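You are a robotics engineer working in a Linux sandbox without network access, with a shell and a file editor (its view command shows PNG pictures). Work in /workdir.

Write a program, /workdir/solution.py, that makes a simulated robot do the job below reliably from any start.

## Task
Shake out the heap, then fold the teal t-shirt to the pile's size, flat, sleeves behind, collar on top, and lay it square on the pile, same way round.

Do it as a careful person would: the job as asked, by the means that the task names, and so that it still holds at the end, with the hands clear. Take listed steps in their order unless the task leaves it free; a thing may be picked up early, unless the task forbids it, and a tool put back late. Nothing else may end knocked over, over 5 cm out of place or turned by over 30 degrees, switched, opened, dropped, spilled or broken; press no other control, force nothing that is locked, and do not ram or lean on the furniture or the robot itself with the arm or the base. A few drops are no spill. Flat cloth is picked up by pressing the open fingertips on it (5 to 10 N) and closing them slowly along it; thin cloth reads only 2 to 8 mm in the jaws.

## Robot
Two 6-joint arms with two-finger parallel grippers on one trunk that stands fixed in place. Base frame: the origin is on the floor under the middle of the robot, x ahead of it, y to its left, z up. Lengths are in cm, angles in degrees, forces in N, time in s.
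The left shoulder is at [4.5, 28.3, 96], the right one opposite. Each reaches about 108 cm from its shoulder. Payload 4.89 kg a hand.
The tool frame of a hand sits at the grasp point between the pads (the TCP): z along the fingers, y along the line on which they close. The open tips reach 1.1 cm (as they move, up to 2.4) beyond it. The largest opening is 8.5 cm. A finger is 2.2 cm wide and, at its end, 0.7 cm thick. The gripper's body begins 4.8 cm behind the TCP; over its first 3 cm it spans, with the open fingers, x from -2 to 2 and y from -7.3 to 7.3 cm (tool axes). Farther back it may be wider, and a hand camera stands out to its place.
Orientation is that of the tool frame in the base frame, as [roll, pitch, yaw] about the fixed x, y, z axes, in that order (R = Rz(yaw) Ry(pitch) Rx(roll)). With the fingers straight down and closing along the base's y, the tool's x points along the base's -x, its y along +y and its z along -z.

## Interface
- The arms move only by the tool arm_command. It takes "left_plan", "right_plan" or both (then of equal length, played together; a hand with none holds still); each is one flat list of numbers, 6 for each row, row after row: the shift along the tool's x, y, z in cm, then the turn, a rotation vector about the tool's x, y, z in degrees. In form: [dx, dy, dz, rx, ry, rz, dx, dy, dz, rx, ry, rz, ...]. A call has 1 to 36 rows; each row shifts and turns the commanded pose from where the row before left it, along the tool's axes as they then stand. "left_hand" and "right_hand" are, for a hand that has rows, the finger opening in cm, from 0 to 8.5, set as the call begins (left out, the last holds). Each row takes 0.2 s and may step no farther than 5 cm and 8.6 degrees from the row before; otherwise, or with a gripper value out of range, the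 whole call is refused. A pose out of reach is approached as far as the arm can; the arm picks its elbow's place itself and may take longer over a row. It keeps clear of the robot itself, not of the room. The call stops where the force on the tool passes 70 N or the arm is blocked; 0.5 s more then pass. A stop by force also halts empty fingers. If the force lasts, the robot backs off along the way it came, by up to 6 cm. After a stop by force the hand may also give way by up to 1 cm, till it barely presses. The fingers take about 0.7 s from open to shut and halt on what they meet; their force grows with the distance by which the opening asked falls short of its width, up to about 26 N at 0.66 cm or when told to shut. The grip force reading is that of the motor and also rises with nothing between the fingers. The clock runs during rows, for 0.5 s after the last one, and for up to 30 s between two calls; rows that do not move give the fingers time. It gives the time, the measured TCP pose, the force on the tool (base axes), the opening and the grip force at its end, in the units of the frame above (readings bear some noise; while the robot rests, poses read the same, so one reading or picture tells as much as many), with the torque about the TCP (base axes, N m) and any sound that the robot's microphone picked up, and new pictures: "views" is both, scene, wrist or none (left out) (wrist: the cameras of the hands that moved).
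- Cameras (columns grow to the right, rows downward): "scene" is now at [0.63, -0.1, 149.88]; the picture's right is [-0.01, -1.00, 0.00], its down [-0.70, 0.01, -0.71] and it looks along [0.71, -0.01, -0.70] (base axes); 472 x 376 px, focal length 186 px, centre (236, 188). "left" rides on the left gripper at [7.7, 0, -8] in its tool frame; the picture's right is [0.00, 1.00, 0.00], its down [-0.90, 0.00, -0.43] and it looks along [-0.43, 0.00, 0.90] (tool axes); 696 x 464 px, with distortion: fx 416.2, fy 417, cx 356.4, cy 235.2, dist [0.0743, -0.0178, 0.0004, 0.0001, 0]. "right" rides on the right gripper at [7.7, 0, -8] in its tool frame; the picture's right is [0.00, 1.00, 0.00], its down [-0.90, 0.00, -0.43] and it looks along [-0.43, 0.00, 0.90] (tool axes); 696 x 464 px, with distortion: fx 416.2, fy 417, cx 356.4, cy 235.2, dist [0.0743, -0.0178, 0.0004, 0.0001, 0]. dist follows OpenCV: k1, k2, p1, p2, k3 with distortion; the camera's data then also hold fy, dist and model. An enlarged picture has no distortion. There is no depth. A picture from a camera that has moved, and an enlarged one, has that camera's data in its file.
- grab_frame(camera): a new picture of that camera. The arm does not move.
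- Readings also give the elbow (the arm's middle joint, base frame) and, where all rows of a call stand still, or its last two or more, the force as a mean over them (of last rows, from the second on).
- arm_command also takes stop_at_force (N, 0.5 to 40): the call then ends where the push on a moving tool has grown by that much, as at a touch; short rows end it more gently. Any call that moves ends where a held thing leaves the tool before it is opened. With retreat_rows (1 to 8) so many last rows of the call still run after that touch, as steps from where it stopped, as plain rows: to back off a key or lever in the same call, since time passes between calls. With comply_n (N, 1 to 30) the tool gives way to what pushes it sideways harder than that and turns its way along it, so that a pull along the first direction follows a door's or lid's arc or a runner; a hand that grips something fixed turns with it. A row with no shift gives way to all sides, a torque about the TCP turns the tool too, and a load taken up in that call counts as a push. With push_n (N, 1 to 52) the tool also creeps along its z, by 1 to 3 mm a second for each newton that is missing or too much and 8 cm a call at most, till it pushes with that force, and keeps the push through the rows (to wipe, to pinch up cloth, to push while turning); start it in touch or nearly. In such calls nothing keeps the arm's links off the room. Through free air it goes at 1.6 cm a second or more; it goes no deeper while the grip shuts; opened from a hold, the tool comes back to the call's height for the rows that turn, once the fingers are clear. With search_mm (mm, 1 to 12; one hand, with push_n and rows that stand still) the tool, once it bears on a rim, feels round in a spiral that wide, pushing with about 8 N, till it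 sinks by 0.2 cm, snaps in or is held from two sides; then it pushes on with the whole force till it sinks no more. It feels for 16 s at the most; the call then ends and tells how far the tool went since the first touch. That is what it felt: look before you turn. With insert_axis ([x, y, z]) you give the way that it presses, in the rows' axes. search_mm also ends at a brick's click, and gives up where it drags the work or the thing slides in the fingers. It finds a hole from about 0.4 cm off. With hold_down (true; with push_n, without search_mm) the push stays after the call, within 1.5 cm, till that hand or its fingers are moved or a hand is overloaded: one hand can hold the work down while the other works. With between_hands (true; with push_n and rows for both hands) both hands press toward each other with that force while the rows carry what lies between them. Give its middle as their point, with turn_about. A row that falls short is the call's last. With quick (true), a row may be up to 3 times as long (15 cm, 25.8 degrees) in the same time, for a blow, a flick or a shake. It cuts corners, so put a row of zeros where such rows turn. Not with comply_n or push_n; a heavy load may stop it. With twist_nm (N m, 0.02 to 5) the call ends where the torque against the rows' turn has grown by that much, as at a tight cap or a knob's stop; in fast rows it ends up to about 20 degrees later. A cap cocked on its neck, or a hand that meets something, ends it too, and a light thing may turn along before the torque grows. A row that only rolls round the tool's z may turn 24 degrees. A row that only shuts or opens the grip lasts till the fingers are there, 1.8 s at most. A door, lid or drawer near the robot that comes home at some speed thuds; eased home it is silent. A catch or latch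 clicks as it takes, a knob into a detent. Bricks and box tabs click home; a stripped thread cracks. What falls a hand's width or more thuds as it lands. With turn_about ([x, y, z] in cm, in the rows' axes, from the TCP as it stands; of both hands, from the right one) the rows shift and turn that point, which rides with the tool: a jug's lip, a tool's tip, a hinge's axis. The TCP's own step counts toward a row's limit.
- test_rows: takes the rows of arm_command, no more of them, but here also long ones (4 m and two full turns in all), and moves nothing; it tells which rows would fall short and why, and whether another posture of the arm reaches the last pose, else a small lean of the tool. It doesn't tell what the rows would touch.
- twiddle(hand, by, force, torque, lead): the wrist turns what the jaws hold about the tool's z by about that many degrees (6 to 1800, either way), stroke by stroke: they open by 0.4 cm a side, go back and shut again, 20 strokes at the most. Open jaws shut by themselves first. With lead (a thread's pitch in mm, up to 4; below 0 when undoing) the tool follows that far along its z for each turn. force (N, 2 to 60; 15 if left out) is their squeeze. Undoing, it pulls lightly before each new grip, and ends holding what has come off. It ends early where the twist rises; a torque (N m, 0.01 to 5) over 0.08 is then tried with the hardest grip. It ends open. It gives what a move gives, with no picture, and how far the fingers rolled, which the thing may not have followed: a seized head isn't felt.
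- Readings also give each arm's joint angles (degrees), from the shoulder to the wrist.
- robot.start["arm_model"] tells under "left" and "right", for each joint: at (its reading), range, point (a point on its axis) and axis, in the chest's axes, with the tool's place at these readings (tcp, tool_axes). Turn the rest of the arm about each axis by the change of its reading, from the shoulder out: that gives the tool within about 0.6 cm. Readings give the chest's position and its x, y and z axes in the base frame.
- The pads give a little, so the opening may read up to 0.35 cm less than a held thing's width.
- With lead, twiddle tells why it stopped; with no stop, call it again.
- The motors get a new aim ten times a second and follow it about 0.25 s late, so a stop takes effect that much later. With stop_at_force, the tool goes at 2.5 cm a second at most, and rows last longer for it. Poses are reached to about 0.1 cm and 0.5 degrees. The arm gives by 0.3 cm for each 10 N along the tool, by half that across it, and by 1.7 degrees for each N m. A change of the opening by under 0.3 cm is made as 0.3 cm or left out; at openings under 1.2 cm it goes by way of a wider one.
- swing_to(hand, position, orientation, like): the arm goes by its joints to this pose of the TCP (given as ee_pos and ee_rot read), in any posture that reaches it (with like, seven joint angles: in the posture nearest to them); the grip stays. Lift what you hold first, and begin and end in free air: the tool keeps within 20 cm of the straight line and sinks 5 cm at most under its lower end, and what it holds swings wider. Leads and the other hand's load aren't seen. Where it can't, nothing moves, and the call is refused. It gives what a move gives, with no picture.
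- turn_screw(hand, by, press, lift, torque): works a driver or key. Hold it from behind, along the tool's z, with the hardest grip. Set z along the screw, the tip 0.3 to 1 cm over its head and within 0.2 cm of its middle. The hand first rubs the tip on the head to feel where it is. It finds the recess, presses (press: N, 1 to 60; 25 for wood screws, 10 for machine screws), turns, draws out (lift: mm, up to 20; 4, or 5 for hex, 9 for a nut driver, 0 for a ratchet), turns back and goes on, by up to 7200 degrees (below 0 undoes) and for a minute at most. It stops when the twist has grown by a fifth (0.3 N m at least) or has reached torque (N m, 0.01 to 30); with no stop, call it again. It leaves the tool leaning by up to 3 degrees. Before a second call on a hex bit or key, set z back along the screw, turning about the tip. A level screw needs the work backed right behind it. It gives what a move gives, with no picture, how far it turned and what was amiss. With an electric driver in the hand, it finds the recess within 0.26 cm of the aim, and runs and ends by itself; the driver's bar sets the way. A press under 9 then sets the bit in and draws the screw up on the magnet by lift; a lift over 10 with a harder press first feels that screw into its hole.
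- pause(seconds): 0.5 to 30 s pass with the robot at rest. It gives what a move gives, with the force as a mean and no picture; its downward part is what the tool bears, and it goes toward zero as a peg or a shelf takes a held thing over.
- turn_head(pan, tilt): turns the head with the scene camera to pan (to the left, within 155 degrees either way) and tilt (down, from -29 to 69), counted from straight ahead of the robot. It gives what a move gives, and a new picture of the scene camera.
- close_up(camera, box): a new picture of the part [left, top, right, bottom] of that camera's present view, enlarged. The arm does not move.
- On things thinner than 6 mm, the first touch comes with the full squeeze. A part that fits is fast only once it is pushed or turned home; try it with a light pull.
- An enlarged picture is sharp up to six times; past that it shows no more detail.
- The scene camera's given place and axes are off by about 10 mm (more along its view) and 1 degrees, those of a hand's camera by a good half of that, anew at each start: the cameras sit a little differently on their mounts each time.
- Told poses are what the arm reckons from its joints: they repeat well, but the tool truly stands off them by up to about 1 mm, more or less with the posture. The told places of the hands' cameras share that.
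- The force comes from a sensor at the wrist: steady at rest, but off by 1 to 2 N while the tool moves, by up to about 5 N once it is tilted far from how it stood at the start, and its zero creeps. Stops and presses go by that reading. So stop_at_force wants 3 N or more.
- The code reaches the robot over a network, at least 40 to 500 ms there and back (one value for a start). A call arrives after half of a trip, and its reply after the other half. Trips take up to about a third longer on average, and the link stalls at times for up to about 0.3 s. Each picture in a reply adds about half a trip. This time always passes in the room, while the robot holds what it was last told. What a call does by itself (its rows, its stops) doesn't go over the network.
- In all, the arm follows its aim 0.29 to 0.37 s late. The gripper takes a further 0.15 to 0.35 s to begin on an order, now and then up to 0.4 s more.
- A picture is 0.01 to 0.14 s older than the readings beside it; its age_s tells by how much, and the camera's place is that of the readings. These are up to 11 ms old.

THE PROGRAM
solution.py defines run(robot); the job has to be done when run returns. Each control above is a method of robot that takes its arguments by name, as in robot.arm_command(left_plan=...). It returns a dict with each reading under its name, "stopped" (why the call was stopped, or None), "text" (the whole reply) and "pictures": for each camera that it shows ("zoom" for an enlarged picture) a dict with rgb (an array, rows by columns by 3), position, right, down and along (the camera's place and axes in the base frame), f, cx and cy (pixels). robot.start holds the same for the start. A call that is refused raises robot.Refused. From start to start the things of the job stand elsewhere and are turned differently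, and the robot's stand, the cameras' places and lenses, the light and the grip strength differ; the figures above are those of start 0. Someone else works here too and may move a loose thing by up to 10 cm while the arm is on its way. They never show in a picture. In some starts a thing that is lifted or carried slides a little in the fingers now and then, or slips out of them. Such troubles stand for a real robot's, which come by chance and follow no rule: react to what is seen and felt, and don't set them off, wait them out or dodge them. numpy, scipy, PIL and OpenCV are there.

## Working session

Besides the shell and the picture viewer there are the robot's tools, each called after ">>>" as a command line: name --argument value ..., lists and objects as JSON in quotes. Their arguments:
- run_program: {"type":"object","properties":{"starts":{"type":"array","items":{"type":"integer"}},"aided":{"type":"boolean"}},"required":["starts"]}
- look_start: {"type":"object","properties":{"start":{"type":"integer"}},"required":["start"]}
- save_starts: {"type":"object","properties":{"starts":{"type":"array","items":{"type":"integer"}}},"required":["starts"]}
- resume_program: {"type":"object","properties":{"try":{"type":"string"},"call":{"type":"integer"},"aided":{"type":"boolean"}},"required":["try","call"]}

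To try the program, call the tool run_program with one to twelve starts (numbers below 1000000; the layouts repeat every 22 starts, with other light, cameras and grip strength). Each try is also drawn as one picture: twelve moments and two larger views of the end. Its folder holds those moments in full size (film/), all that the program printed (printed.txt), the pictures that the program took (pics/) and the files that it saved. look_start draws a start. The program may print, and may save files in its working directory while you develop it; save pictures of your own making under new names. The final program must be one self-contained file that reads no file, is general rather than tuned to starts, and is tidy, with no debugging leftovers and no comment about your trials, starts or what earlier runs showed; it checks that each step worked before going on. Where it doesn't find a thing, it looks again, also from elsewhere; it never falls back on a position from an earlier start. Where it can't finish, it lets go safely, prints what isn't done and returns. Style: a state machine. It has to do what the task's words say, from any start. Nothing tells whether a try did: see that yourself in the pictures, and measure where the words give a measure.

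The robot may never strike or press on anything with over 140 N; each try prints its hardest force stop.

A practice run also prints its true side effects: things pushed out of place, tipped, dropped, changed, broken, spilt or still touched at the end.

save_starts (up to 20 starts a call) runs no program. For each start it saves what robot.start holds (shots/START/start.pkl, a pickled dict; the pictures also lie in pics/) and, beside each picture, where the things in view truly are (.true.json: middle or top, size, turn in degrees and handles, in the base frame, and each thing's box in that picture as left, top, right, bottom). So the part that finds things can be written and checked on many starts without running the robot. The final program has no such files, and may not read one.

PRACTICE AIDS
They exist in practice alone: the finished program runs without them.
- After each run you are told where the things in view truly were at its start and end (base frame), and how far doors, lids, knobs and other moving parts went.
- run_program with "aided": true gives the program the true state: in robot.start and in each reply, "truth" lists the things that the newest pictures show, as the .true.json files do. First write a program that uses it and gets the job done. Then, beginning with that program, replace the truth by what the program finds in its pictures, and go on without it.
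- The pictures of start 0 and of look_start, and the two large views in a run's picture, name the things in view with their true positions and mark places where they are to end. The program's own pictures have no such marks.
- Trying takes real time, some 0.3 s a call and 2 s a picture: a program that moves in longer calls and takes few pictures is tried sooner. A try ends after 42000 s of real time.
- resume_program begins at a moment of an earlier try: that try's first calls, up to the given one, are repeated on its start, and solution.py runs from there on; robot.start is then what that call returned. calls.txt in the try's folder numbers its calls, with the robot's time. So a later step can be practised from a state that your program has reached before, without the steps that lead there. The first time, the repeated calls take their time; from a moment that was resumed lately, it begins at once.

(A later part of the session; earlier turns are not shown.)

```bash
cd /workdir; sed -n 420,900p dev/main.py
```

```text
TRUNK = RIM[:, 0] < -22
BODY = TRUNK | (abs(RIM[:, 1]) < 12)
YOKE = {s: (RIM[:, 0] > -20) & (s * RIM[:, 1] > -13) & ((RIM[:, 0] > -6) | (s * RIM[:, 1] > 0))
        for s in (1, -1)}
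FLANK = BODY & (RIM[:, 1] < np.where(RIM[:, 0] > -20, 6, 0))


class Shape:
    """A garment's outline in a plan."""

    STEP = 0.25

    def __init__(self, plan, blob):
        self.plan = plan
        self.mask = cv2.drawContours(np.zeros(plan.rgb.shape[:2], np.uint8), [blob], 0, 1, -1)
        self.inner = plan.place(np.argwhere(self.mask))
        self.area, self.middle = len(self.inner) / plan.SCALE ** 2, self.inner.mean(0)
        inside, outside = (cv2.distanceTransform(m, cv2.DIST_L2, 5) for m in (self.mask, 1 - self.mask))
        self.depths = np.where(self.mask, inside - 0.5, 0.5 - outside) / plan.SCALE
        rim = gaussian_filter1d(plan.place(blob[:, 0, ::-1]), 1.5, axis=0, mode="wrap")
        self.rim = resampled(np.vstack([rim, rim[:1]]), self.STEP)
        if cv2.contourArea(np.float32(self.rim), oriented=True) < 0:
            self.rim = self.rim[::-1]

    def depth(self, points):
        """How far inside the outline the points lie."""
        cells = np.moveaxis(self.plan.cell(np.atleast_2d(points)), -1, 0)
        return map_coordinates(self.depths, cells, order=1, mode="nearest")

    def corners(self):
        """The outline's sharp points, each with the direction in which it points."""
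        n = int(3 / self.STEP)
        a, b = self.rim - np.roll(self.rim, n, 0), np.roll(self.rim, -n, 0) - self.rim
        turn = np.degrees(np.arctan2(a[:, 0] * b[:, 1] - a[:, 1] * b[:, 0], (a * b).sum(1)))
        sharp = (turn >= min(40, turn.max())) & (turn == maximum_filter1d(turn, 2 * n, mode="wrap"))
        return [(self.rim[i], unit(unit(a[i]) - unit(b[i]))) for i in np.flatnonzero(sharp)]

    def edges(self, corner, longest=24):
        """The two straight edges that leave a corner, the shorter one first."""
        first, found = np.argmin(np.linalg.norm(self.rim - corner, axis=1)), []
        for way in (1, -1):
            line = self.rim[(first + way * np.arange(2, int(longest / self.STEP))) % len(self.rim)]
            n = 4
            while n < len(line) - 1 and np.ptp(line[:n + 1] @ direction(heading(line[n] - line[0]) + 90)) < 0.7:
                n += 1
            found.append(line[n - 1] - corner)
        return sorted(found, key=np.linalg.norm)

    def unlike_sleeve(self, corner):
        """How little a corner looks like a sleeve's tip: square, with a cuff for one edge."""
        short, long = self.edges(corner)
        return (abs(np.linalg.norm(short) - np.linalg.norm(CUFF_TOP - CUFF_LOW))
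                + max(0, np.linalg.norm(long) - 15) / 2
                + abs(abs(wrap(heading(long) - heading(short))) - 87) / 8)

    def inside(self, point, out, inset=INSET):
        """The place for a pinch at the edge that faces `out` near `point`."""
        line = point + np.outer(np.arange(5, -8, -0.1), out)
        deep = np.flatnonzero(self.depth(line) > 0)
        if not len(deep):
            raise Trouble("an edge of the shirt is not where it should be")
        return line[deep[0]] - inset * out

    def fit(self, part):
        """Lays a part of the pattern on the outline; returns the mean misfit and the frame."""
        points = np.vstack([RIM[part], RIM[part] - 1.5 * RIM_OUT[part]])
        wanted = np.repeat([0, 1.4], part.sum())

        def misfit(x):
            return self.depth(Frame(x[:2], x[2]).world(points)) - wanted

        def cost(x):
            return np.minimum(abs(misfit(x)), 3).mean()

        anchors = [p * [1, s] for p in (CUFF_TOP, HEM_CORNER) for s in (1, -1)
                   if np.linalg.norm(RIM[part] - p * [1, s], axis=1).min() < 1]
        seeds = [[*Frame(corner, angle).world(-anchor), angle] for corner, _ in self.corners()
                 for anchor in anchors for angle in range(0, 360, 8)]
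        best = min((least_squares(misfit, seed, loss="cauchy", f_scale=0.6, diff_step=1e-4).x
                    for seed in sorted(seeds, key=cost)[:4]), key=cost)
        return cost(best), Frame(best[:2], best[2])

    def shows_print(self):
        """Whether the print that marks the shirt's front is in sight."""
        rgb = self.plan.rgb.astype(float)
        cloth = np.median(rgb[self.mask > 0], axis=0)
        pale = (self.depths > 0.8) & (rgb[..., 0] > cloth[1]) & (rgb[..., 2] > cloth[1])
        return pale.sum() / self.plan.SCALE ** 2 > 1

    def box(self, toward=None):
        """Frame, length and width of a folded garment; its collar end has the blunter corners."""
        def lopsided(angle):
            frame = Frame(self.middle, angle)
            return abs(self.depth(frame.world(frame.local(self.rim) * [1, -1]))).mean()

        _, size, angle = cv2.minAreaRect(np.float32(self.rim))
        angle = toward if toward is not None else angle + 90 * (size[1] > size[0])
        frame = Frame(self.middle, min(angle + np.arange(-12, 12.1, 0.5), key=lopsided))
        low, high = frame.local(self.rim).min(0), frame.local(self.rim).max(0)
        middle = (low + high) / 2
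        turned = toward is None and middle[0] < 0
        return Frame(frame.world(middle), frame.angle + 180 * turned), *(high - low)


def find_shirt(view, z):
    plan = Plan(view, z)
    found = blobs(teal(plan.rgb))
    if not found or cv2.contourArea(found[0]) < 80 * plan.SCALE ** 2:
        return None
    return Shape(plan, found[0])


def find_pile(view, z):
    """The top shirt of the pile: a plain, strongly coloured oblong."""
    plan = Plan(view, z)
    hue, strength = tints(plan.rgb)
    for blob in blobs(strength > 115)[:4]:
        if cv2.contourArea(blob) < 150 * plan.SCALE ** 2:
            break
        depths = Shape(plan, blob).depths
        inner, around = depths > 1, abs(depths + 3) < 1
        strong = strength > (np.median(strength[inner]) + np.median(strength[around])) / 2
        same = abs(wrap(hue - np.median(hue[inner]))) < 23
        for top in blobs(strong & same & (depths > -3))[:1]:
            shape = Shape(plan, top)
            _, length, width = shape.box()
            if shape.area > max(200, 0.82 * length * width) and 1.05 < length / width < 1.5:
                return shape
    return None


# ---------------------------------------------------------------- the job

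class Job:
    """The state machine: each state does one step, checks it and returns the next state."""

    def __init__(self, robot):
        self.arms = Arms(robot)
        self.mounts = self.table = self.front = None
        self.pile = self.pile_size = self.pile_top = self.pile_hue = None
        self.shape = self.frame = self.sleeve = None
        self.shakes = self.lays = self.folds = self.troubles = self.misses = 0
        self.drawn = 0.0
        self.undone = "the shirt is not shaken out, folded or laid on the pile"

    # -- looking

    @staticmethod
    def overhead(hand, xy, z):
        """The pose from which the hand's camera looks straight down at xy."""
        yaw = arm_heading(hand, np.array(xy)) - 158 * SIDE[hand]
        return pose(xy + 2.5 * direction(yaw), z, yaw, -25 * direction(yaw))

    def picture(self, hand):
        view = self.arms.call("grab_frame", camera=hand)["pictures"][hand]
        return remounted(view, self.mounts[hand]) if self.mounts else view

    def go_overhead(self):
        self.arms.move({"left": [self.overhead("left", (74, 11), 128)],
                        "right": [self.overhead("right", (78, -30), 128)]},
                       quick=True, rest=1, opening=8.5)

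    def park(self, hand):
        self.arms.move({hand: [pose((54, 36 * SIDE[hand]), self.table + 32)]}, quick=True)

    def picture_from(self, hand, xy, height):
        self.arms.move({hand: [self.overhead(hand, xy, self.table + height)]}, quick=True, rest=1, opening=8.5)
        return self.picture(hand)

    def level(self, xy):
        """The height of what lies under the shirt at xy."""
        on_pile = (abs(self.pile.local(xy)) < self.pile_size / 2 + 2.5).all()
        return self.pile_top if on_pile else self.table

    def see_shirt(self, height=0.4):
        self.go_overhead()
        shape = find_shirt(self.picture("left"), self.table + height)
        if not shape or shape.middle[1] < -10:
            view = self.picture("right")
            shape = find_shirt(view, self.table + height) or shape
            shape = shape and find_shirt(view, self.level(shape.middle) + height) or shape
        if not shape:
            self.park("right")
            shape = find_shirt(self.picture_from("left", (90, 20), 45), self.table + height)
        if not shape:
            raise Trouble("the shirt is not in sight")
        self.shape = shape
        return shape

    def see_pile(self):
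        """Finds the pile, feels its height once, and measures it from straight above."""
        self.park("left")
        for spot in ((78, -30), (76, -48), (80, -12), (76, 8)):
            shape = find_pile(self.picture_from("right", spot, 55), self.table + 3)
            if not shape:
                continue
            if self.pile_top is None:
                self.arms.move({"right": [pose(shape.middle, self.table + 15)]}, quick=True, opening=0)
                self.pile_top = self.arms.feel("right", 14)
                self.arms.move({"right": [raised(self.arms.at("right"), 10)]})
            shape = find_pile(self.picture_from("right", shape.middle, 44), self.pile_top - 1)
            if shape:
                self.pile, *size = shape.box()
                self.pile_size = np.add(size, 0.4)
                self.pile_hue = np.median(tints(shape.plan.rgb)[0][shape.mask > 0])
                return
        raise Trouble("the pile is not in sight")

    def free_middle(self, half_width):
        """The y nearest the robot's middle at which something this wide lies clear of the pile."""
        corners = self.pile.world(self.pile_size / 2 * list(itertools.product((1, -1), repeat=2)))
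        return float(np.clip(corners[:, 1].max() + half_width + 2, 3, 16))

    # -- states

    def survey(self):
        """Calibrates the hand cameras, and finds the table's top, its front edge and the pile."""
        views = []
        for left, right in ((pose((66, 22), 116), pose((66, -26), 116)),
                            (pose((78, 26), 116, -90), pose((78, -30), 116, 90))):
            self.arms.move({"left": [left], "right": [right]}, quick=True, rest=1, opening=8.5)
            views += [(hand, self.picture(hand)) for hand in HANDS]
        self.go_overhead()
        views += [(hand, self.picture(hand)) for hand in HANDS]
        mounts, spots = calibrate(views)
        heights = spots[spots[:, 2] > 40, 2]
        if len(heights) < 60:
            raise Trouble("the table is not in sight")
        level = max(heights, key=lambda z: (abs(heights - z) < 0.4).sum())
        on_top = spots[abs(spots[:, 2] - level) < 0.6]
        self.mounts, self.table = mounts, float(np.median(on_top[:, 2]))
        self.front = float(np.percentile(on_top[:, 0], 1)) - 1.8
        self.see_pile()
        return self.look

    def look(self):
        """Sees how the shirt lies and picks the step that brings it nearer to lying face up."""
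        shape = self.see_shirt()
        self.sleeve = None
        if self.is_strip(shape):
            return self.draw_pile_near
        if shape.area > 750:
            may_lay = shape.shows_print() and self.lays < MOST_LAYS
            misfit, self.frame = shape.fit(BODY)
            if shape.shows_print() and misfit < 0.7 and shape.area > 1290 and abs(self.frame.angle) < 7:
                return self.fold_left_side
            if may_lay and misfit < 1 and shape.area > 1150 and abs(self.frame.angle) < 40:
                return self.lay_by_shoulders
            (misfit, self.frame), side = min(((shape.fit(YOKE[s]), s) for s in (1, -1)),
                                             key=lambda fit: fit[0][0])
            if misfit < 0.55:
                if may_lay and abs(self.frame.angle) < 60:
                    return self.lay_by_shoulders
                self.sleeve = (self.frame.world(CUFF_TOP * [1, side]),
                               "left" if (side > 0) == shape.shows_print() else "right")
        return self.shake_out if self.shakes < MOST_SHAKES else self.give_up

    def first_grip(self):
        """The hand and pose to lift the shirt with, at a sleeve's tip where one shows."""
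        shape = self.shape

        def rank(corner):
            if self.sleeve:
                return np.linalg.norm(corner - self.sleeve[0])
            if shape.area < 450:
                return -corner @ direction(-70)
            return shape.unlike_sleeve(corner) - corner[0] / 10

        corners = sorted((corner for corner, _ in shape.corners()), key=rank)
        corner = corners[self.misses % len(corners)]
        hand = "left" if corner[1] > 0 else "right"
        if self.sleeve and not self.misses:
            hand = self.sleeve[1]
        inward = unit(sum(shape.edges(corner, 6.5)))
        spot = corner + 1.7 * inward
        return hand, pinch_pose(hand, spot, self.level(spot), heading(inward) + 90)

    def shake_out(self):
        """Hangs the shirt by a corner, takes its lowest one too, shakes it and lays it down."""
        arms, table = self.arms, self.table
        self.undone = "the shirt is not shaken out, folded or laid on the pile"
        self.shakes, self.lays = self.shakes + 1, 0
        first, grip = self.first_grip()
        second, side = OTHER[first], SIDE[first]
        self.park(second)
        arms.pinch({first: grip})
        top = pose((81, 3), table + 57, grip[3])
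        clear = 44 if self.level(self.shape.middle) > table else 15
        arms.carry({first: [raised(grip, clear), top]})
        arms.shake([first], 12)

        length = self.hanging_length(top)
        touch = pose(top, min(top[2], table + length), grip[3])
        aside = pose((self.front + 4, 35 if side > 0 else -21), touch[2] - 19 - 4 * (side > 0), grip[3])
        watch = pose((self.front + 4, 3 - 8 * side), table + 30)
        arms.move({first: [touch, aside], second: [arms.at(second), watch]}, step=3.5)
        arms.check_hold([first])
        tail = find_shirt(self.picture(second), table + 0.4)
        if not tail:
            raise Trouble("the shirt's lower end is not in sight")
        point, out = max(tail.corners(), key=lambda c: c[0] @ (touch - aside)[:2])
        arms.pinch({second: pinch_pose(second, point - 1.7 * out, self.level(point), heading(out) + 90)})

        yaws = {hand: arms.at(hand)[3] for hand in HANDS}
        middle = self.free_middle(20)

        def pair(x, span, height):
            return {h: pose((x, middle + SIDE[h] * span / 2), table + height, yaws[h]) for h in HANDS}

        span = length - 8
        arms.carry({first: [arms.at(first), pair(78, span, 42)[first]],
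                    second: [raised(arms.at(second), 14), pair(78, span, 42)[second]]})
        while span < 56 and arms.last["right_ft_force"][1] - arms.last["left_ft_force"][1] < 3:
            span += 2.5
            arms.carry({hand: [q] for hand, q in pair(78, span, 42).items()})
        arms.shake(HANDS, 8)
        way = [pair(self.front + dx, span - 1, dz) for dx, dz in ((36, 32), (11, 7), (2, 1.5))]
        arms.carry({hand: [step[hand] for step in way] for hand in HANDS}, step=3.5)
        arms.release(HANDS)
        self.misses, self.undone = 0, "the shirt is not folded or laid on the pile"
        return self.look

    def hanging_length(self, top):
        """How far the shirt hangs below the fingertips, as the head camera sees it."""
        view = self.arms.call("grab_frame", camera="scene")["pictures"]["scene"]
        below = lens(view)[0] @ camera_axes(view) @ (raised(top, -18)[:3] - view["position"])
        found = [blob for blob in blobs(teal(view["rgb"]))
                 if cv2.pointPolygonTest(blob, tuple(below[:2] / below[2]), True) > -12]
        if not found:
            raise Trouble("the hanging shirt is not in sight")
        lines = sight_lines(view, found[0][:, 0]) @ camera_axes(view)
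        lowest = (lines[:, 2] / lines[:, 0]).min() * (top[0] - view["position"][0]) + view["position"][2]
        return float(np.clip(top[2] - lowest, 36, 54))

    def lay_by_shoulders(self):
        """Lifts the shirt by its shoulders, shakes it and draws it out flat, collar ahead."""
        arms, table = self.arms, self.table
        self.lays += 1
        drop = np.interp(SHOULDER, PATTERN[:6, 1], PATTERN[:6, 0])
        outs = {hand: direction(self.frame.angle + 25 * SIDE[hand]) for hand in HANDS}
        spots = {hand: self.shape.inside(self.frame.world((drop, SHOULDER * SIDE[hand])), outs[hand])
                 for hand in HANDS}
        grips = {hand: pinch_pose(hand, spots[hand], self.level(spots[hand]), heading(outs[hand]))
                 for hand in HANDS}
        line = spots["left"] - spots["right"]
        span, turn, middle = np.linalg.norm(line) + 0.3, 90 - heading(line), max(12, self.free_middle(23))
        arms.pinch(grips)

        def through(*steps):
            return {hand: [pose((x, middle + SIDE[hand] * span / 2), table + height, grip[3] + turn)
                           for x, height in steps] for hand, grip in grips.items()}

        length = drop - HEM_CORNER[0] - INSET - BITE / 2
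        start, end = self.front - 4, self.front + 2.5 + length
        arms.carry({hand: [raised(grips[hand], 12), *way] for hand, way in through((74, length + 9)).items()})
        arms.shake(HANDS, 8)
        arms.carry(through((start, length + 2), (start + 7, length - 2),
                           (end - 4.7, 11), (end - 8, 1.5), (end, 1.3)), step=3.5)
        arms.release(HANDS)
        return self.look

    def fold_side(self, side):
        """Lifts a side by its crease till the sleeve hangs free, and lays it down over the sleeve."""
        arms, frame = self.arms, self.frame
        half, out = self.pile_size[1] / 2 - 0.2, side * frame.aside
        grips = {hand: pinch_pose(hand, frame.world((x, side * half)), self.table, heading(out))
                 for hand, x in zip(HANDS, (-7.5, HEM_CORNER[0] + 2.7))}
        arms.pinch(grips, hover=8)

        def through(*steps):
            return {hand: [raised(grip, height) - np.r_[inward * out, 0, 0, 0, 0] for inward, height in steps]
                    for hand, grip in grips.items()}

        arms.carry(through((1.9, 7.2), (6.4, 13), (14.3, 17)), step=3, rest=2)
        arms.carry(through((13.9, 14), (6.2, 4.6), (2.8, 2.2), (0.2, 1.0)), step=2)
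        arms.release(HANDS)
        self.park("right")

    def fold_left_side(self):
        self.fold_side(1)
        misfit, self.frame = self.see_shirt(0.6).fit(FLANK)
        outermost = self.frame.local(self.shape.rim)[:, 1].max()
        if misfit > 0.9 or abs(outermost - self.pile_size[1] / 2) > 2:
            raise Trouble("the first side did not fold as it should")
        return self.fold_right_side

    def fold_right_side(self):
        self.fold_side(-1)
        self.see_strip()
        return self.draw_pile_near

    def see_strip(self):
        if not self.is_strip(self.see_shirt(0.8)):
            raise Trouble("the sides are not folded as they should be")
        self.frame = self.shape.box(0)[0]

    def is_strip(self, shape):
        """Whether the shirt lies face up, lengthwise, with both sides folded under."""
        _, length, width = shape.box(0)
        return (length > 39 and abs(width - self.pile_size[1]) < TOLERANCE
                and shape.area > 0.85 * length * width and shape.shows_print())

    def hang(self):
        """How far the collar's end hangs below the hands in the last fold."""
        return self.pile_size[0] + 0.3 - WIDE_BITE / 2

    def tilt_to_reach(self, nearer=0.0):
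        """The least tilt with which the hands reach over the pile's far end, or None."""
        length, width = self.pile_size
        for tilt in range(10, MOST_TILT + 1, 5):
            poses = {hand: ridge_pose(hand, self.pile, (length / 2 - SPLAY - nearer, SIDE[hand] * (width / 2 - 2.5)),
                                      self.pile_top + self.hang(), ROLL, tilt) for hand in HANDS}
            if all(spare_reach(hand, q) > 0.8 for hand, q in poses.items()):
                return tilt
        return None

    def slide_pile(self, distance):
        """Slides the pile along its length, pushing low on one end with the open fingertips."""
        pile, way = self.pile, np.sign(distance)
        touch = -way * (self.pile_size[0] / 2 + 1.3)
        lean = pile.ahead * (20 if way > 0 else 0)
        path = [within_reach("right", pose(pile.world((touch + x, 0)), self.table + height, pile.angle, lean),
                             pile.ahead)
                for x, height in ((-3 * way, 16), (-3 * way, -0.5), (distance, -0.5),
                                  (distance - 2.5 * way, -0.5), (distance - 3 * way, 16))]
        self.arms.move({"right": path[:1]}, quick=True, opening=8.5)
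        self.arms.move({"right": path[1:2]}, step=3)
        self.arms.move({"right": path[2:3]}, step=0.6)
        self.arms.move({"right": path[3:]}, step=3)

    def draw_pile_near(self):
        """Draws the pile nearer for the while, if the left hand cannot reach over it."""
        self.see_pile()
        for _ in range(3):
            if self.tilt_to_reach():
                break
            before = self.pile
            distance = next((d for d in np.arange(0.5, 12, 0.5) if self.tilt_to_reach(d)), 12)
            self.slide_pile(-distance - 0.5)
            self.see_pile()
            self.drawn -= before.local(self.pile.origin)[0]
        if not self.tilt_to_reach():
            raise Trouble("the pile is out of reach")
        return self.fold_in_half

    def fold_in_half(self):
        """Lifts the strip across its middle and lays it on the pile, the collar's half on top."""
        self.see_strip()
        self.folds += 1
        arms, strip, pile, level = self.arms, self.frame, self.pile, self.pile_top
        length, hang, tilt = self.pile_size[0], self.hang(), self.tilt_to_reach()
        line = strip.local(self.shape.rim)[:, 0].max() - hang - WIDE_BITE / 2
        asides = {hand: strip.local(self.shape.inside(strip.world((line, 9 * side)), side * strip.aside,
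                                                      INSET + (LEAN[hand] - 10) / 40))[1]
                  for hand, side in SIDE.items()}

        def through(*steps):
            return {hand: [ridge_pose(hand, frame, (x, asides[hand]), *rest) for frame, x, *rest in steps]
                    for hand in HANDS}

        arms.pinch({hand: way[0] for hand, way in through((strip, line, self.table)).items()},
                   thickness=0.6, hover=8, bite=WIDE_BITE)
        far, near = length / 2 - SPLAY, length / 2 - hang
        arms.carry(through((strip, line, self.table + 9, ROLL), (strip, line + 2, self.table + 17, ROLL),
                           (strip, line + 4, level + hang + 3, ROLL), (pile, far, level + hang + 3, ROLL, tilt)),
                   step=3, rest=3)
        arms.carry(through((pile, far, level + hang - 1.8, ROLL, tilt),
                           (pile, near + 4, level + 5.5, ROLL / 2, max(tilt, 45)),
                           (pile, near, level + 2.5, 0, 50)), step=2)
        arms.release(HANDS, opening=3.2, step=1.5)
        self.undone = "the shirt does not lie neatly on the pile"
        return self.inspect

    def inspect(self):
        """Checks that the shirt is a neat oblong, face up, that just covers the pile."""
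        self.park("left")
        shape = find_shirt(self.picture_from("right", self.pile.origin, 44), self.pile_top + 1.5)
        if not shape:
            raise Trouble("the shirt is not on the pile")
        self.shape = shape
        self.frame, *size = shape.box(self.pile.angle)
```

```bash
cd /workdir; sed -n 900,970p dev/main.py; cat dev/hooks.py; cat dev/key.py; cat dev/mk.sh; cat dev/t9.py; ls runs | tail -30
```

```text
        self.frame, *size = shape.box(self.pile.angle)
        hue, strength = tints(shape.plan.rgb)
        pile = blobs((strength > 115) & (abs(wrap(hue - self.pile_hue)) < 20) & (shape.depths > -8))
        both = np.vstack([shape.rim, *(shape.plan.place(blob[:, 0, ::-1]) for blob in pile)])
        spread = np.ptp(self.frame.local(both), axis=0) - np.minimum(size, self.pile_size)
        if spread.max() > TOLERANCE or shape.area < 0.83 * np.prod(size) or not shape.shows_print():
            print("The shirt does not lie neatly on the pile.")
            return self.look if self.folds < MOST_FOLDS else self.give_up
        self.undone = None
        return self.put_pile_back if self.drawn > 1.5 else None

    def put_pile_back(self):
        distance, self.drawn = self.drawn, 0.0
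        self.slide_pile(distance)
        self.pile = Frame(self.pile.world((distance, 0)), self.pile.angle)
        return self.inspect

    def let_go(self):
        """Sets down on the free table what the hands may hold, and takes them clear."""
        arms = self.arms
        if self.table is None:
            return
        shut = {hand: arms.at(hand) for hand in HANDS if arms.last[hand + "_width"] < 2.5}
        if any(q[2] > self.table + 8 for q in shut.values()):
            shift = (78, 10) - np.mean([q[:2] for q in shut.values()], axis=0)
            with suppress(Trouble):
                for hand in set(HANDS) - set(shut):
                    self.withdraw(hand)
                arms.move({hand: [pose(q[:2] + shift * part, z, q[3], q[4:]) for part, z in
                                  ((0, max(q[2], self.table + 14)), (1, max(q[2], self.table + 14)), (1, self.table + 8))]
                           for hand, q in shut.items()})
        with suppress(Trouble):
            arms.stay(HANDS, opening=5)
        for hand in sorted(HANDS, key=lambda hand: arms.at(hand)[0]):
            self.withdraw(hand)

    def withdraw(self, hand):
        with suppress(Trouble):
            q = self.arms.at(hand)
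            self.arms.move({hand: [raised(q, max(0, self.table + 20 - q[2]))]})
            self.park(hand)

    def recover(self):
        """After a step that failed: lets go, and starts over from what there is to see."""
        self.troubles, self.misses = self.troubles + 1, self.misses + 1
        self.let_go()
        if self.troubles >= MOST_TROUBLES:
            return self.give_up
        if self.pile is None:
            return self.survey
        return self.look if self.undone else self.inspect

    def give_up(self):
        self.let_go()
        if self.drawn > 1.5:
            with suppress(Trouble):
                self.put_pile_back()
        print(f"Not done: {self.undone or 'the last check of the pile'}.")


def run(robot):
    job = Job(robot)
    state = job.survey
    while state:
        try:
            state = state()
        except Trouble as trouble:
            print(f"{state.__name__}: {trouble}")
            state = job.recover


# ================= development hooks
import time, json, traceback
_log=open('log.txt','a')
def log(*a): print(*a,file=_log,flush=True)
np.set_printoptions(precision=1,suppress=True,linewidth=200)
def _truth(last,word='teal'):
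    for t in last.get('truth',[]) or []:
        if word in t['name']: return t
_call=Arms.call
_N=[0]
def _logged(self,name,**k):
    t=time.time(); o=_call(self,name,**k); _N[0]+=1
    if name=='arm_command':
        y=dict(self.yaw)
        log(f"[{_N[0]}] t={o.get('t')} real={time.time()-t:.0f}",*[f"{h[0]}:{self.at(h)} w{o.get(h+'_width')} f{o.get(h+'_ft_force')}" for h in HANDS if h+'_plan' in k],o.get('stopped') or '')
        self.yaw=y
        if 'short' in o['text']: log('   TEXT',[l[:300] for l in o['text'].split('\n') if 'short' in l])
    else:
        t=_truth(o) or {}
        log(f"[{_N[0]}] {name} {k}",{a:t.get(a) for a in ('own_corners','neck','lies_open','top_z')} if t else '')
    return o
Arms.call=_logged
_K=[0]
def snap(job,tag,part=None):
    S=job.shape; im=S.plan.rgb.copy(); _K[0]+=1
    if part is not None and job.frame is not None:
        for q in S.plan.cell(job.frame.world(RIM[part])): im[int(np.clip(q[0],0,419)),int(np.clip(q[1],0,559))]=255
    cv2.imwrite(f'plan_{_K[0]:02d}_{tag}.png',im[...,::-1])
_see=Job.see_shirt
def _see2(self,*a):
    S=_see(self,*a); snap(self,_STATE[0]); log('SEE area',round(S.area),'print',S.shows_print()); return S
Job.see_shirt=_see2
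_fit=Shape.fit
def _fit2(self,part):
    m,f=_fit(self,part); log('FIT',part.sum(),round(m,2),f.origin,round(f.angle,1)); return m,f
Shape.fit=_fit2
_STATE=['']
def _wrap(name):
    f=getattr(Job,name)
    def g(self):
        _STATE[0]=name; log('=====',name)
        try: return f(self)
        except Trouble as e: log('TROUBLE',e); raise
        except Exception: log(traceback.format_exc()); raise
        finally:
            if self.pile and name in('survey','draw_pile_near'): log('PILE',round(self.table,2),round(self.front,1),self.pile.origin,round(self.pile.angle,1),np.array(self.pile_size),round(self.pile_top,2),'drawn',round(self.drawn,1),'tilt',self.tilt_to_reach(),_truth(self.arms.last,'folded'))
            if self.shape and self.frame and name.startswith(('fold','insp')):
                if name.startswith('insp'): snap(self,'inspect'); log('TRUTH',self.arms.last.get('truth')); log('OFF',self.pile.local(self.frame.origin),round(wrap(self.frame.angle-self.pile.angle),1))
                L=self.frame.local(self.shape.rim); log('BOX',self.frame.origin,round(self.frame.angle,1),L.min(0),L.max(0))
    g.__name__=name; setattr(Job,name,g)
for _n in 'survey look shake_out lay_by_shoulders fold_left_side fold_right_side draw_pile_near fold_in_half inspect put_pile_back recover give_up'.split(): _wrap(_n)
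def _after(name,what):
    f=getattr(Arms,name)
    def g(self,*a,**k):
        if what=='before': _pics(self,a[0],True)
        f(self,*a,**k)
        if what=='after': _pics(self,a[0],False)
    setattr(Arms,name,g)
PICS=True
def _pics(self,hands,wrist):
    if not PICS or not _STATE[0].startswith(('fold_in',)): return
    o=self.call('close_up',camera='scene',box=[220,110,350,220]); _K[0]+=1
    cv2.imwrite(f'view_{_K[0]:02d}_{_STATE[0]}.jpg',o['pictures']['zoom']['rgb'][...,::-1])
_after('carry','after')

_run=run
LIMIT=330
def run(robot):
    job=Job(robot); state=job.survey
    while state:
        if job.arms.last['t']>LIMIT-100 and state.__name__ in('shake_out',): log('CUT'); return
        try: state=state()
        except Trouble as trouble: print(f"{state.__name__}: {trouble}"); state=job.recover
KEYS={0: [63.66, 22.33, 105.69], 1: [57.68, 24.68, 99.18], 2: [62.23, 30.8, 105.65], 3: [54.23, 26.68, 98.43], 4: [53.2, 17.65, 104.32], 5: [65.78, 31.34, 101.13], 6: [60.64, 26.03, 97.63], 7: [55.36, 25.25, 106.44], 8: [53.38, 26.0, 106.21], 9: [54.41, 26.44, 101.57], 10: [66.27, 26.12, 96.76], 11: [59.17, 19.92, 97.16], 12: [68.57, 24.43, 101.38], 13: [55.23, 28.31, 96.82], 14: [62.23, 25.45, 102.33], 15: [64.93, 24.44, 101.96], 16: [57.97, 21.69, 104.97], 17: [69.46, 36.32, 103.41], 18: [69.26, 30.24, 101.23], 19: [57.84, 23.4, 106.48], 20: [59.11, 30.58, 104.19], 21: [65.16, 34.12, 104.51]}
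def which(robot):
    p=np.array(robot.start['left_ee_pos']); return min(KEYS,key=lambda k:np.linalg.norm(p-KEYS[k]))
#!/bin/bash
cd /workdir; cat dev/main.py dev/hooks.py dev/key.py "$@" > solution.py; python3 -m py_compile solution.py; date
import glob,re,sys
for r in sorted(glob.glob('runs/01[479]_start*')+glob.glob('runs/02*_start*')):
    try: L=open(r+'/log.txt').read().split('\n')
    except: continue
    i=[k for k,l in enumerate(L) if l.startswith('===== shake_out')]
    if not i: continue
    i=i[0]
    j=[k for k in range(i,len(L)) if "'scene'" in L[k]]
    if not j: continue
    j=j[0]
    p=re.sub(r'\s+',' ',L[j-3]); c=re.search(r"own_corners': (\[\[.*?\]\])",L[j]); z=[q[2] for q in eval(c.group(1))] if c else None
    see=[l for l in L[j:] if l.startswith('SEE')][:1]
    print(r[5:],p[p.find(':')-1:][:70],z,see)
019_start28
019_start29
019_start30
019_start31
019_start32
019_start33
020_start0
020_start1
020_start10
020_start11
020_start14
020_start15
020_start17
020_start20
020_start21
020_start3
020_start6
020_start8
021_start34
021_start35
021_start36
021_start37
021_start38
021_start39
021_start40
021_start41
021_start42
021_start43
021_start44
021_start45
```

```bash
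cd /workdir; python3 dev/t9.py; cat dev/sum.sh dev/plans.py dev/pk.py dev/seq.py dev/t11.py; ls runs/021_start35; ls runs/021_start35/pics | head -50; nproc
```

```text
014_start10 l:[ 77.7 -5.9 73.4 -93.9 -0.2 -0.3] w0.4 f[-1.4, 0.8, 6.3]  [80.4, 95.7, 129.0, 81.9] ['SEE area 1038 print False']
014_start11 l:[ 77.5 -5.7 73.4 -85.2 -0.2 -0.1] w0.29 f[-0.7, -1.1, 8.0]  [78.7, 94.2, 128.9, 81.3] ['SEE area 994 print False']
014_start12 l:[ 77.7 -5.7 73.4 -84.4 0. 0. ] w0.32 f[-0.4, -1.0, 6.4]  [82.2, 97.1, 129.4, 83.0] ['SEE area 1007 print False']
014_start13 l:[ 77.7 -5.6 73.5 -85.8 0.1 -0.1] w0.4 f[-1.2, 0.7, 6.6]  [80.9, 96.5, 129.0, 83.0] ['SEE area 408 print False']
014_start14 l:[ 77.7 -5.9 73.3 -104.9 0.1 -0. ] w0.36 f[-1.6, 1.6, 6.7]  [82.1, 97.6, 128.8, 83.5] ['SEE area 1021 print False']
014_start15 l:[ 77.7 -5.8 73.5 -85. -0. 0.1] w0.37 f[-1.6, 0.7, 7.3]  [80.6, 95.7, 129.3, 82.4] ['SEE area 1008 print False']
014_start16 l:[ 77.6 -5.8 73.5 -85.6 0. -0.2] w0.4 f[-0.8, -0.6, 6.8]  [80.9, 96.8, 129.6, 83.1] ['SEE area 1004 print False']
014_start17 l:[ 77.4 -5.9 73.4 -87.1 0. -0.2] w0.29 f[-0.7, 0.0, 6.4]  [113.6, 117.3, 129.3, 92.5] ['SEE area 562 print False']
014_start18 l:[ 77.7 -5.7 73.4 -85.9 0.2 0.3] w0.33 f[0.1, -0.1, 5.9]  [81.8, 98.9, 128.9, 83.9] ['SEE area 943 print False']
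014_start19 l:[ 77.6 -5.9 73.3 -85.6 0.1 0.4] w0.37 f[-0.8, -0.2, 6.1]  [81.0, 96.1, 128.9, 82.5] ['SEE area 992 print False']
014_start20 l:[ 77.5 -5.8 73.5 -87. -0. 0.3] w0.32 f[-2.0, 0.7, 8.0]  [81.3, 96.9, 129.3, 83.0] ['SEE area 1031 print False']
014_start21 l:[ 77.6 -5.9 73.5 -85.2 -0.3 0.3] w0.44 f[-1.1, 0.3, 7.6]  [80.9, 96.3, 129.3, 82.7] ['SEE area 964 print False']
017_start0 r:[77.6 -5.9 73.5 78.2 0. 0.1] w0.28 f[-1.5, -0.6, 7.7]  [81.4, 97.1, 128.6, 83.3] ['SEE area 1027 print True']
017_start1 r:[77.5 -5.8 73.4 93.3 -0.3 0.2] w0.41 f[-1.0, -1.2, 7.4]  [80.2, 95.8, 129.2, 82.4] ['SEE area 946 print True']
017_start10 r:[77.6 -5.9 73.6 82.7 -0.1 0.2] w0.36 f[-2.0, 0.2, 7.0]  [79.0, 94.7, 128.4, 81.5] ['SEE area 865 print True']
017_start11 r:[77.5 -5.7 73.4 94.5 0. -0.1] w0.35 f[-1.6, -0.3, 7.4]  [79.9, 96.5, 128.7, 81.9] ['SEE area 1120 print False']
017_start2 r:[77.6 -5.7 73.4 93.4 0.1 0. ] w0.33 f[0.8, 0.0, 7.3]  [113.0, 118.5, 128.7, 92.5] ['SEE area 655 print False']
017_start3 r:[77.5 -6. 73.3 94.1 -0.2 0.4] w0.45 f[-1.8, -0.9, 8.0]  [80.3, 95.9, 129.0, 82.5] ['SEE area 1078 print True']
017_start4 r:[77.7 -5.7 73.5 93.2 0.2 0.1] w0.3 f[1.3, -0.4, 6.7]  [81.7, 97.7, 128.4, 82.8] ['SEE area 963 print True']
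017_start5 r:[77.5 -5.7 73.4 96. -0. 0.1] w0.36 f[-1.3, -0.5, 6.8]  [80.1, 95.5, 129.3, 82.4] ['SEE area 966 print True']
017_start6 r:[77.6 -5.7 73.5 93.3 0.2 0.1] w0.44 f[-1.5, 0.0, 7.2]  [81.1, 96.4, 128.8, 83.0] ['SEE area 1049 print True']
017_start7 r:[77.8 -5.5 73.6 94.5 -0. 0.2] w0.44 f[-1.1, 0.4, 7.6]  [80.5, 97.2, 128.3, 82.5] ['SEE area 1013 print True']
017_start8 r:[77.7 -5.6 73.4 84.7 -0.3 0.3] w0.29 f[-1.7, 0.1, 7.5]  [82.2, 97.3, 128.4, 83.4] ['SEE area 993 print True']
017_start9 r:[77.7 -5.8 73.4 93.2 0.1 0.2] w0.33 f[-0.4, 0.7, 6.3]  [82.8, 98.1, 128.6, 84.4] ['SEE area 832 print True']
019_start22 r:[77.4 -5.9 73.4 94. -0.4 -0.1] w0.43 f[-1.3, -0.2, 6.8]  [113.3, 118.1, 129.0, 93.0] ['SEE area 482 print False']
019_start23 r:[77.6 -5.9 73.4 78.8 -0.1 0.1] w0.28 f[-1.3, -0.7, 7.1]  [79.7, 95.0, 128.7, 81.7] ['SEE area 981 print True']
019_start24 r:[77.4 -5.8 73.4 80.5 -0.1 0. ] w0.28 f[-1.5, -0.6, 6.7]  [79.7, 95.0, 128.5, 81.8] ['SEE area 1024 print True']
019_start25 r:[77.6 -5.8 73.4 79.4 -0. 0. ] w0.26 f[-1.2, 0.1, 6.4]  [80.4, 96.0, 128.1, 82.4] ['SEE area 912 print True']
019_start26 r:[77.7 -5.6 73.5 94.8 -0. 0.3] w0.39 f[0.3, 0.3, 7.2]  [81.3, 96.7, 128.4, 83.1] ['SEE area 1050 print True']
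019_start27 r:[77.6 -5.7 73.4 88.4 0. 0.2] w0.36 f[-0.7, -0.3, 6.9]  [81.3, 97.1, 129.2, 83.6] ['SEE area 994 print True']
019_start28 r:[77.3 -5.9 73.4 93.1 -0.3 -0. ] w0.39 f[-1.9, -0.9, 8.7]  [80.2, 96.5, 129.3, 82.9] ['SEE area 1014 print True']
019_start29 r:[77.3 -5.6 73.3 95.6 -0.1 -0. ] w0.32 f[-1.3, 0.0, 6.2]  [112.8, 119.3, 129.3, 93.8] ['SEE area 644 print False']
019_start30 r:[77.6 -5.7 73.5 93.5 -0. 0.1] w0.39 f[-1.5, 1.3, 7.8]  [82.3, 97.4, 128.6, 83.9] ['SEE area 1044 print True']
019_start31 r:[77.3 -5.8 73.4 93.7 -0.2 0.2] w0.31 f[-1.1, -0.5, 6.5]  [113.9, 118.7, 129.1, 94.1] ['SEE area 456 print False']
019_start32 r:[77.8 -5.8 73.3 73.8 0.2 0. ] w0.29 f[0.5, 0.1, 6.1]  [83.0, 98.4, 128.3, 84.5] ['SEE area 973 print True']
019_start33 r:[77.5 -5.9 73.4 93.4 -0.1 -0.1] w0.32 f[-1.2, -0.8, 7.3]  [80.9, 96.8, 129.0, 83.2] ['SEE area 1105 print True']
021_start34 r:[78.1 -5.8 73.2 74.9 -0. 0.2] w0.36 f[-1.0, -0.1, 6.4]  [84.0, 99.3, 128.4, 85.0] ['SEE area 1018 print True']
021_start35 r:[78.1 -5.8 73.2 73.7 -0. 0. ] w0.42 f[-1.5, -0.4, 6.7]  [83.6, 99.2, 128.3, 85.4] ['SEE area 996 print False']
021_start36 r:[78.2 -5.7 73.2 74.5 0.1 0.4] w0.36 f[-1.3, -0.9, 7.5]  [83.8, 99.2, 128.4, 84.9] ['SEE area 1077 print True']
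021_start37 r:[78.1 -6.1 73.2 71.2 -0.1 0. ] w0.4 f[-1.5, -0.3, 7.9]  [82.2, 97.4, 128.4, 83.4] ['SEE area 1023 print True']
021_start38 r:[78.1 -5.8 73.1 71.6 0.3 0.1] w0.29 f[-1.4, 0.9, 6.7]  [84.1, 99.6, 128.9, 85.4] ['SEE area 1027 print True']
021_start39 r:[78.2 -5.8 73.2 71.4 -0.1 0.3] w0.32 f[-0.9, -0.1, 6.3]  [84.2, 99.8, 128.4, 85.8] ['SEE area 1020 print True']
021_start40 r:[78.2 -5.9 73.2 74.8 -0. 0.2] w0.36 f[-0.1, -0.2, 6.3]  [83.2, 98.4, 128.4, 84.5] ['SEE area 1036 print False']
021_start41 r:[77.9 -5.9 73.2 53.7 -0.1 0.3] w0.4 f[-1.9, 2.8, 7.4]  [83.5, 99.0, 129.0, 84.8] ['SEE area 969 print False']
021_start42 r:[78.4 -5.9 73.3 71.7 0.3 0.1] w0.4 f[-2.3, -0.5, 8.1]  [83.6, 99.0, 128.4, 84.5] ['SEE area 1035 print False']
021_start43 r:[78.3 -5.8 73.2 71.3 -0.3 -0.1] w0.31 f[-1.1, -0.6, 5.8]  [84.5, 99.8, 129.2, 85.5] ['SEE area 1041 print True']
021_start44 r:[78.2 -5.9 73.3 74.6 -0.1 0.3] w0.37 f[-1.0, 1.2, 6.2]  [83.6, 98.9, 128.6, 85.1] ['SEE area 1016 print True']
021_start45 r:[78.3 -5.9 73.3 74. 0.1 0.4] w0.41 f[-1.3, -0.7, 6.8]  [83.3, 98.7, 128.6, 84.8] ['SEE area 956 print True']
#!/bin/bash
for r in "$@"; do echo "--- $r"; grep -h "VARIANT\|CUT\|TROUBLE\|BOX\|=====\|SEE\|OFF\|Error" $r/log.txt | cut -c1-130 | tr '\n' '|' | sed 's/===== //g; s/SEE area //g; s/ print True/p/g; s/ print False//g; s/  */ /g; s/survey|//'; echo; done
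import sys,glob,cv2,numpy as np,os
cols=int(sys.argv[1]); sc=float(sys.argv[2]); pat=sys.argv[3]; T=[]
for r in sys.argv[4:]:
    row=[]
    for f in sorted(glob.glob(r+'/plan_*.png')):
        n=os.path.basename(f)
        if not any(p in n for p in pat.split(',')) or n.startswith('plan_01'): continue
        im=cv2.imread(f)[100:385,110:450]; im=cv2.resize(im,None,fx=sc,fy=sc,interpolation=cv2.INTER_AREA)
        cv2.putText(im,r.split('start')[-1]+' '+n[5:-4],(2,12),0,.42,(0,255,255),1); row.append(im)
    T+=row
while len(T)%cols: T.append(T[0]*0)
cv2.imwrite('pics/m.png',np.vstack([np.hstack(T[i:i+cols]) for i in range(0,len(T),cols)]))
import sys,glob,cv2,numpy as np,os,re
# packet close-ups: pk.py cols runs...
cols=int(sys.argv[1]); T=[]
for r in sys.argv[2:]:
    for f in sorted(glob.glob(r+'/plan_*insp*.png')):
        im=cv2.imread(f); r_,g,b=[im[...,i].astype(float) for i in (2,1,0)]
        m=((g-r_>0.22*g+3)&(b-r_>0.12*g)&(b<1.15*g)).astype(np.uint8); n,l,st,c=cv2.connectedComponentsWithStats(m); k=1+np.argmax(st[1:,4])
        im=cv2.getRectSubPix(im,(170,170),tuple(map(float,c[k]))); im=cv2.resize(im,None,fx=2,fy=2,interpolation=cv2.INTER_CUBIC)
        v=[l for l in open(r+'/log.txt') if 'VARIANT' in l]
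        cv2.putText(im,r.split('start')[-1]+' '+(re.sub(r"[{}':]|VARIANT",'',v[0].strip()) if v else ''),(2,14),0,.42,(0,255,255),1); T.append(im)
while len(T)%cols: T.append(T[0]*0)
cv2.imwrite('pics/m.png',np.vstack([np.hstack(T[i:i+cols]) for i in range(0,len(T),cols)]))
import sys,glob,cv2,numpy as np,os
# rows: runs; columns: last look before folding, then the fold pictures
sc=float(sys.argv[1]); N=int(sys.argv[2]); R=[]
for r in sys.argv[3:]:
    fs=sorted(glob.glob(r+'/plan_*.png')); k=[i for i,f in enumerate(fs) if 'look' not in f]
    fs=fs[max(0,k[0]-1):] if k else fs[-2:]
    row=[]
    for f in fs[:N]:
        im=cv2.imread(f); n=os.path.basename(f)
        im=im[115:375,145:425] if 'insp' not in n else im[90:350,140:420]
        if 'slide' in n: im=cv2.imread(f)[115:375,220:500]
        im=cv2.resize(im,None,fx=sc,fy=sc,interpolation=cv2.INTER_AREA if sc<1 else cv2.INTER_CUBIC)
        cv2.putText(im,r.split('start')[-1]+' '+n[5:-4],(2,12),0,.42,(0,255,255),1); row.append(im)
    while len(row)<N: row.append(row[0]*0)
    R.append(np.hstack(row))
cv2.imwrite('pics/m.png',np.vstack(R))
import sys,cv2,numpy as np,glob,os
sys.path.insert(0,'dev'); from main import *
def shape_of(f):
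    p=Plan.__new__(Plan); p.corner=np.array([88,11])+Plan.SIZE/2; p.rgb=cv2.imread(f)[...,::-1].copy()
    return Shape(p,blobs(teal(p.rgb))[0])
def cuffs(self):
    points = [point for point, _ in self.corners()]
    found = []
    for a, b in zip(points, points[1:] + points[:1]):
        along = unit(b - a); inward = np.array([-along[1], along[0]])
        if 7.5 < np.linalg.norm(b - a) < 11 and abs(self.depth(np.linspace(a, b, 9))).max() < 0.8:
            sq=[self.depth(p+1.5*inward)[0] for p in (a,b)]
            for p,s in ((a,1),(b,-1)):
                line=abs(self.depth(p+np.outer(np.arange(1,8),inward))).mean()
                found.append((p,s*along,inward,line,max(np.abs(sq))))
    return found
if __name__=='__main__':
  T=[]
  for f in sorted(glob.glob('runs/01[3479]*/plan_*look*.png')):
    S=shape_of(f)
    if S.area>880 or (S.area<330 and np.random.rand()>0.1): continue
    im=S.plan.rgb[...,::-1].copy()
    for p,_ in S.corners(): cv2.circle(im,tuple(np.int32(S.plan.cell(p)[::-1])),2,(255,255,255),-1)
    for p,al,inw,line,sq in cuffs(S):
        q=tuple(np.int32(S.plan.cell(p)[::-1])); cv2.circle(im,q,4,(0,0,255),1); cv2.putText(im,'%.1f/%.1f'%(line,sq),(q[0]-10,q[1]-6),0,.36,(0,255,255),1)
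    im=cv2.getRectSubPix(im,(300,210),tuple(map(float,S.plan.cell(S.middle)[::-1])))
    cv2.putText(im,f.split('/')[1]+' '+os.path.basename(f)[5:7]+' %d'%S.area,(2,12),0,.42,(0,255,255),1); T.append(im)
  print(len(T))
  while len(T)%6: T.append(T[0]*0)
  cv2.imwrite('pics/m.png',np.vstack([np.hstack(T[i:i+6]) for i in range(0,len(T),6)]))
calls.txt
film
film.png
log.txt
pics
plan_01_look.png
plan_02_look.png
plan_03_look.png
plan_04_look.png
plan_05_look.png
printed.txt
solution.py
000_left.json
000_left.png
000_right.json
000_right.png
000_scene.json
000_scene.png
002_left.json
002_left.png
003_right.json
003_right.png
005_left.json
005_left.png
007_right.json
007_right.png
009_left.json
009_left.png
010_right.json
010_right.png
014_right.json
014_right.png
020_right.json
020_right.png
023_left.json
023_left.png
034_scene.json
034_scene.png
036_left.json
036_left.png
054_left.json
054_left.png
065_scene.json
065_scene.png
067_right.json
067_right.png
085_left.json
085_left.png
096_scene.json
096_scene.png
098_left.json
098_left.png
113_left.json
113_left.png
123_scene.json
123_scene.png
125_right.json
125_right.png
142_left.json
142_left.png
2
```

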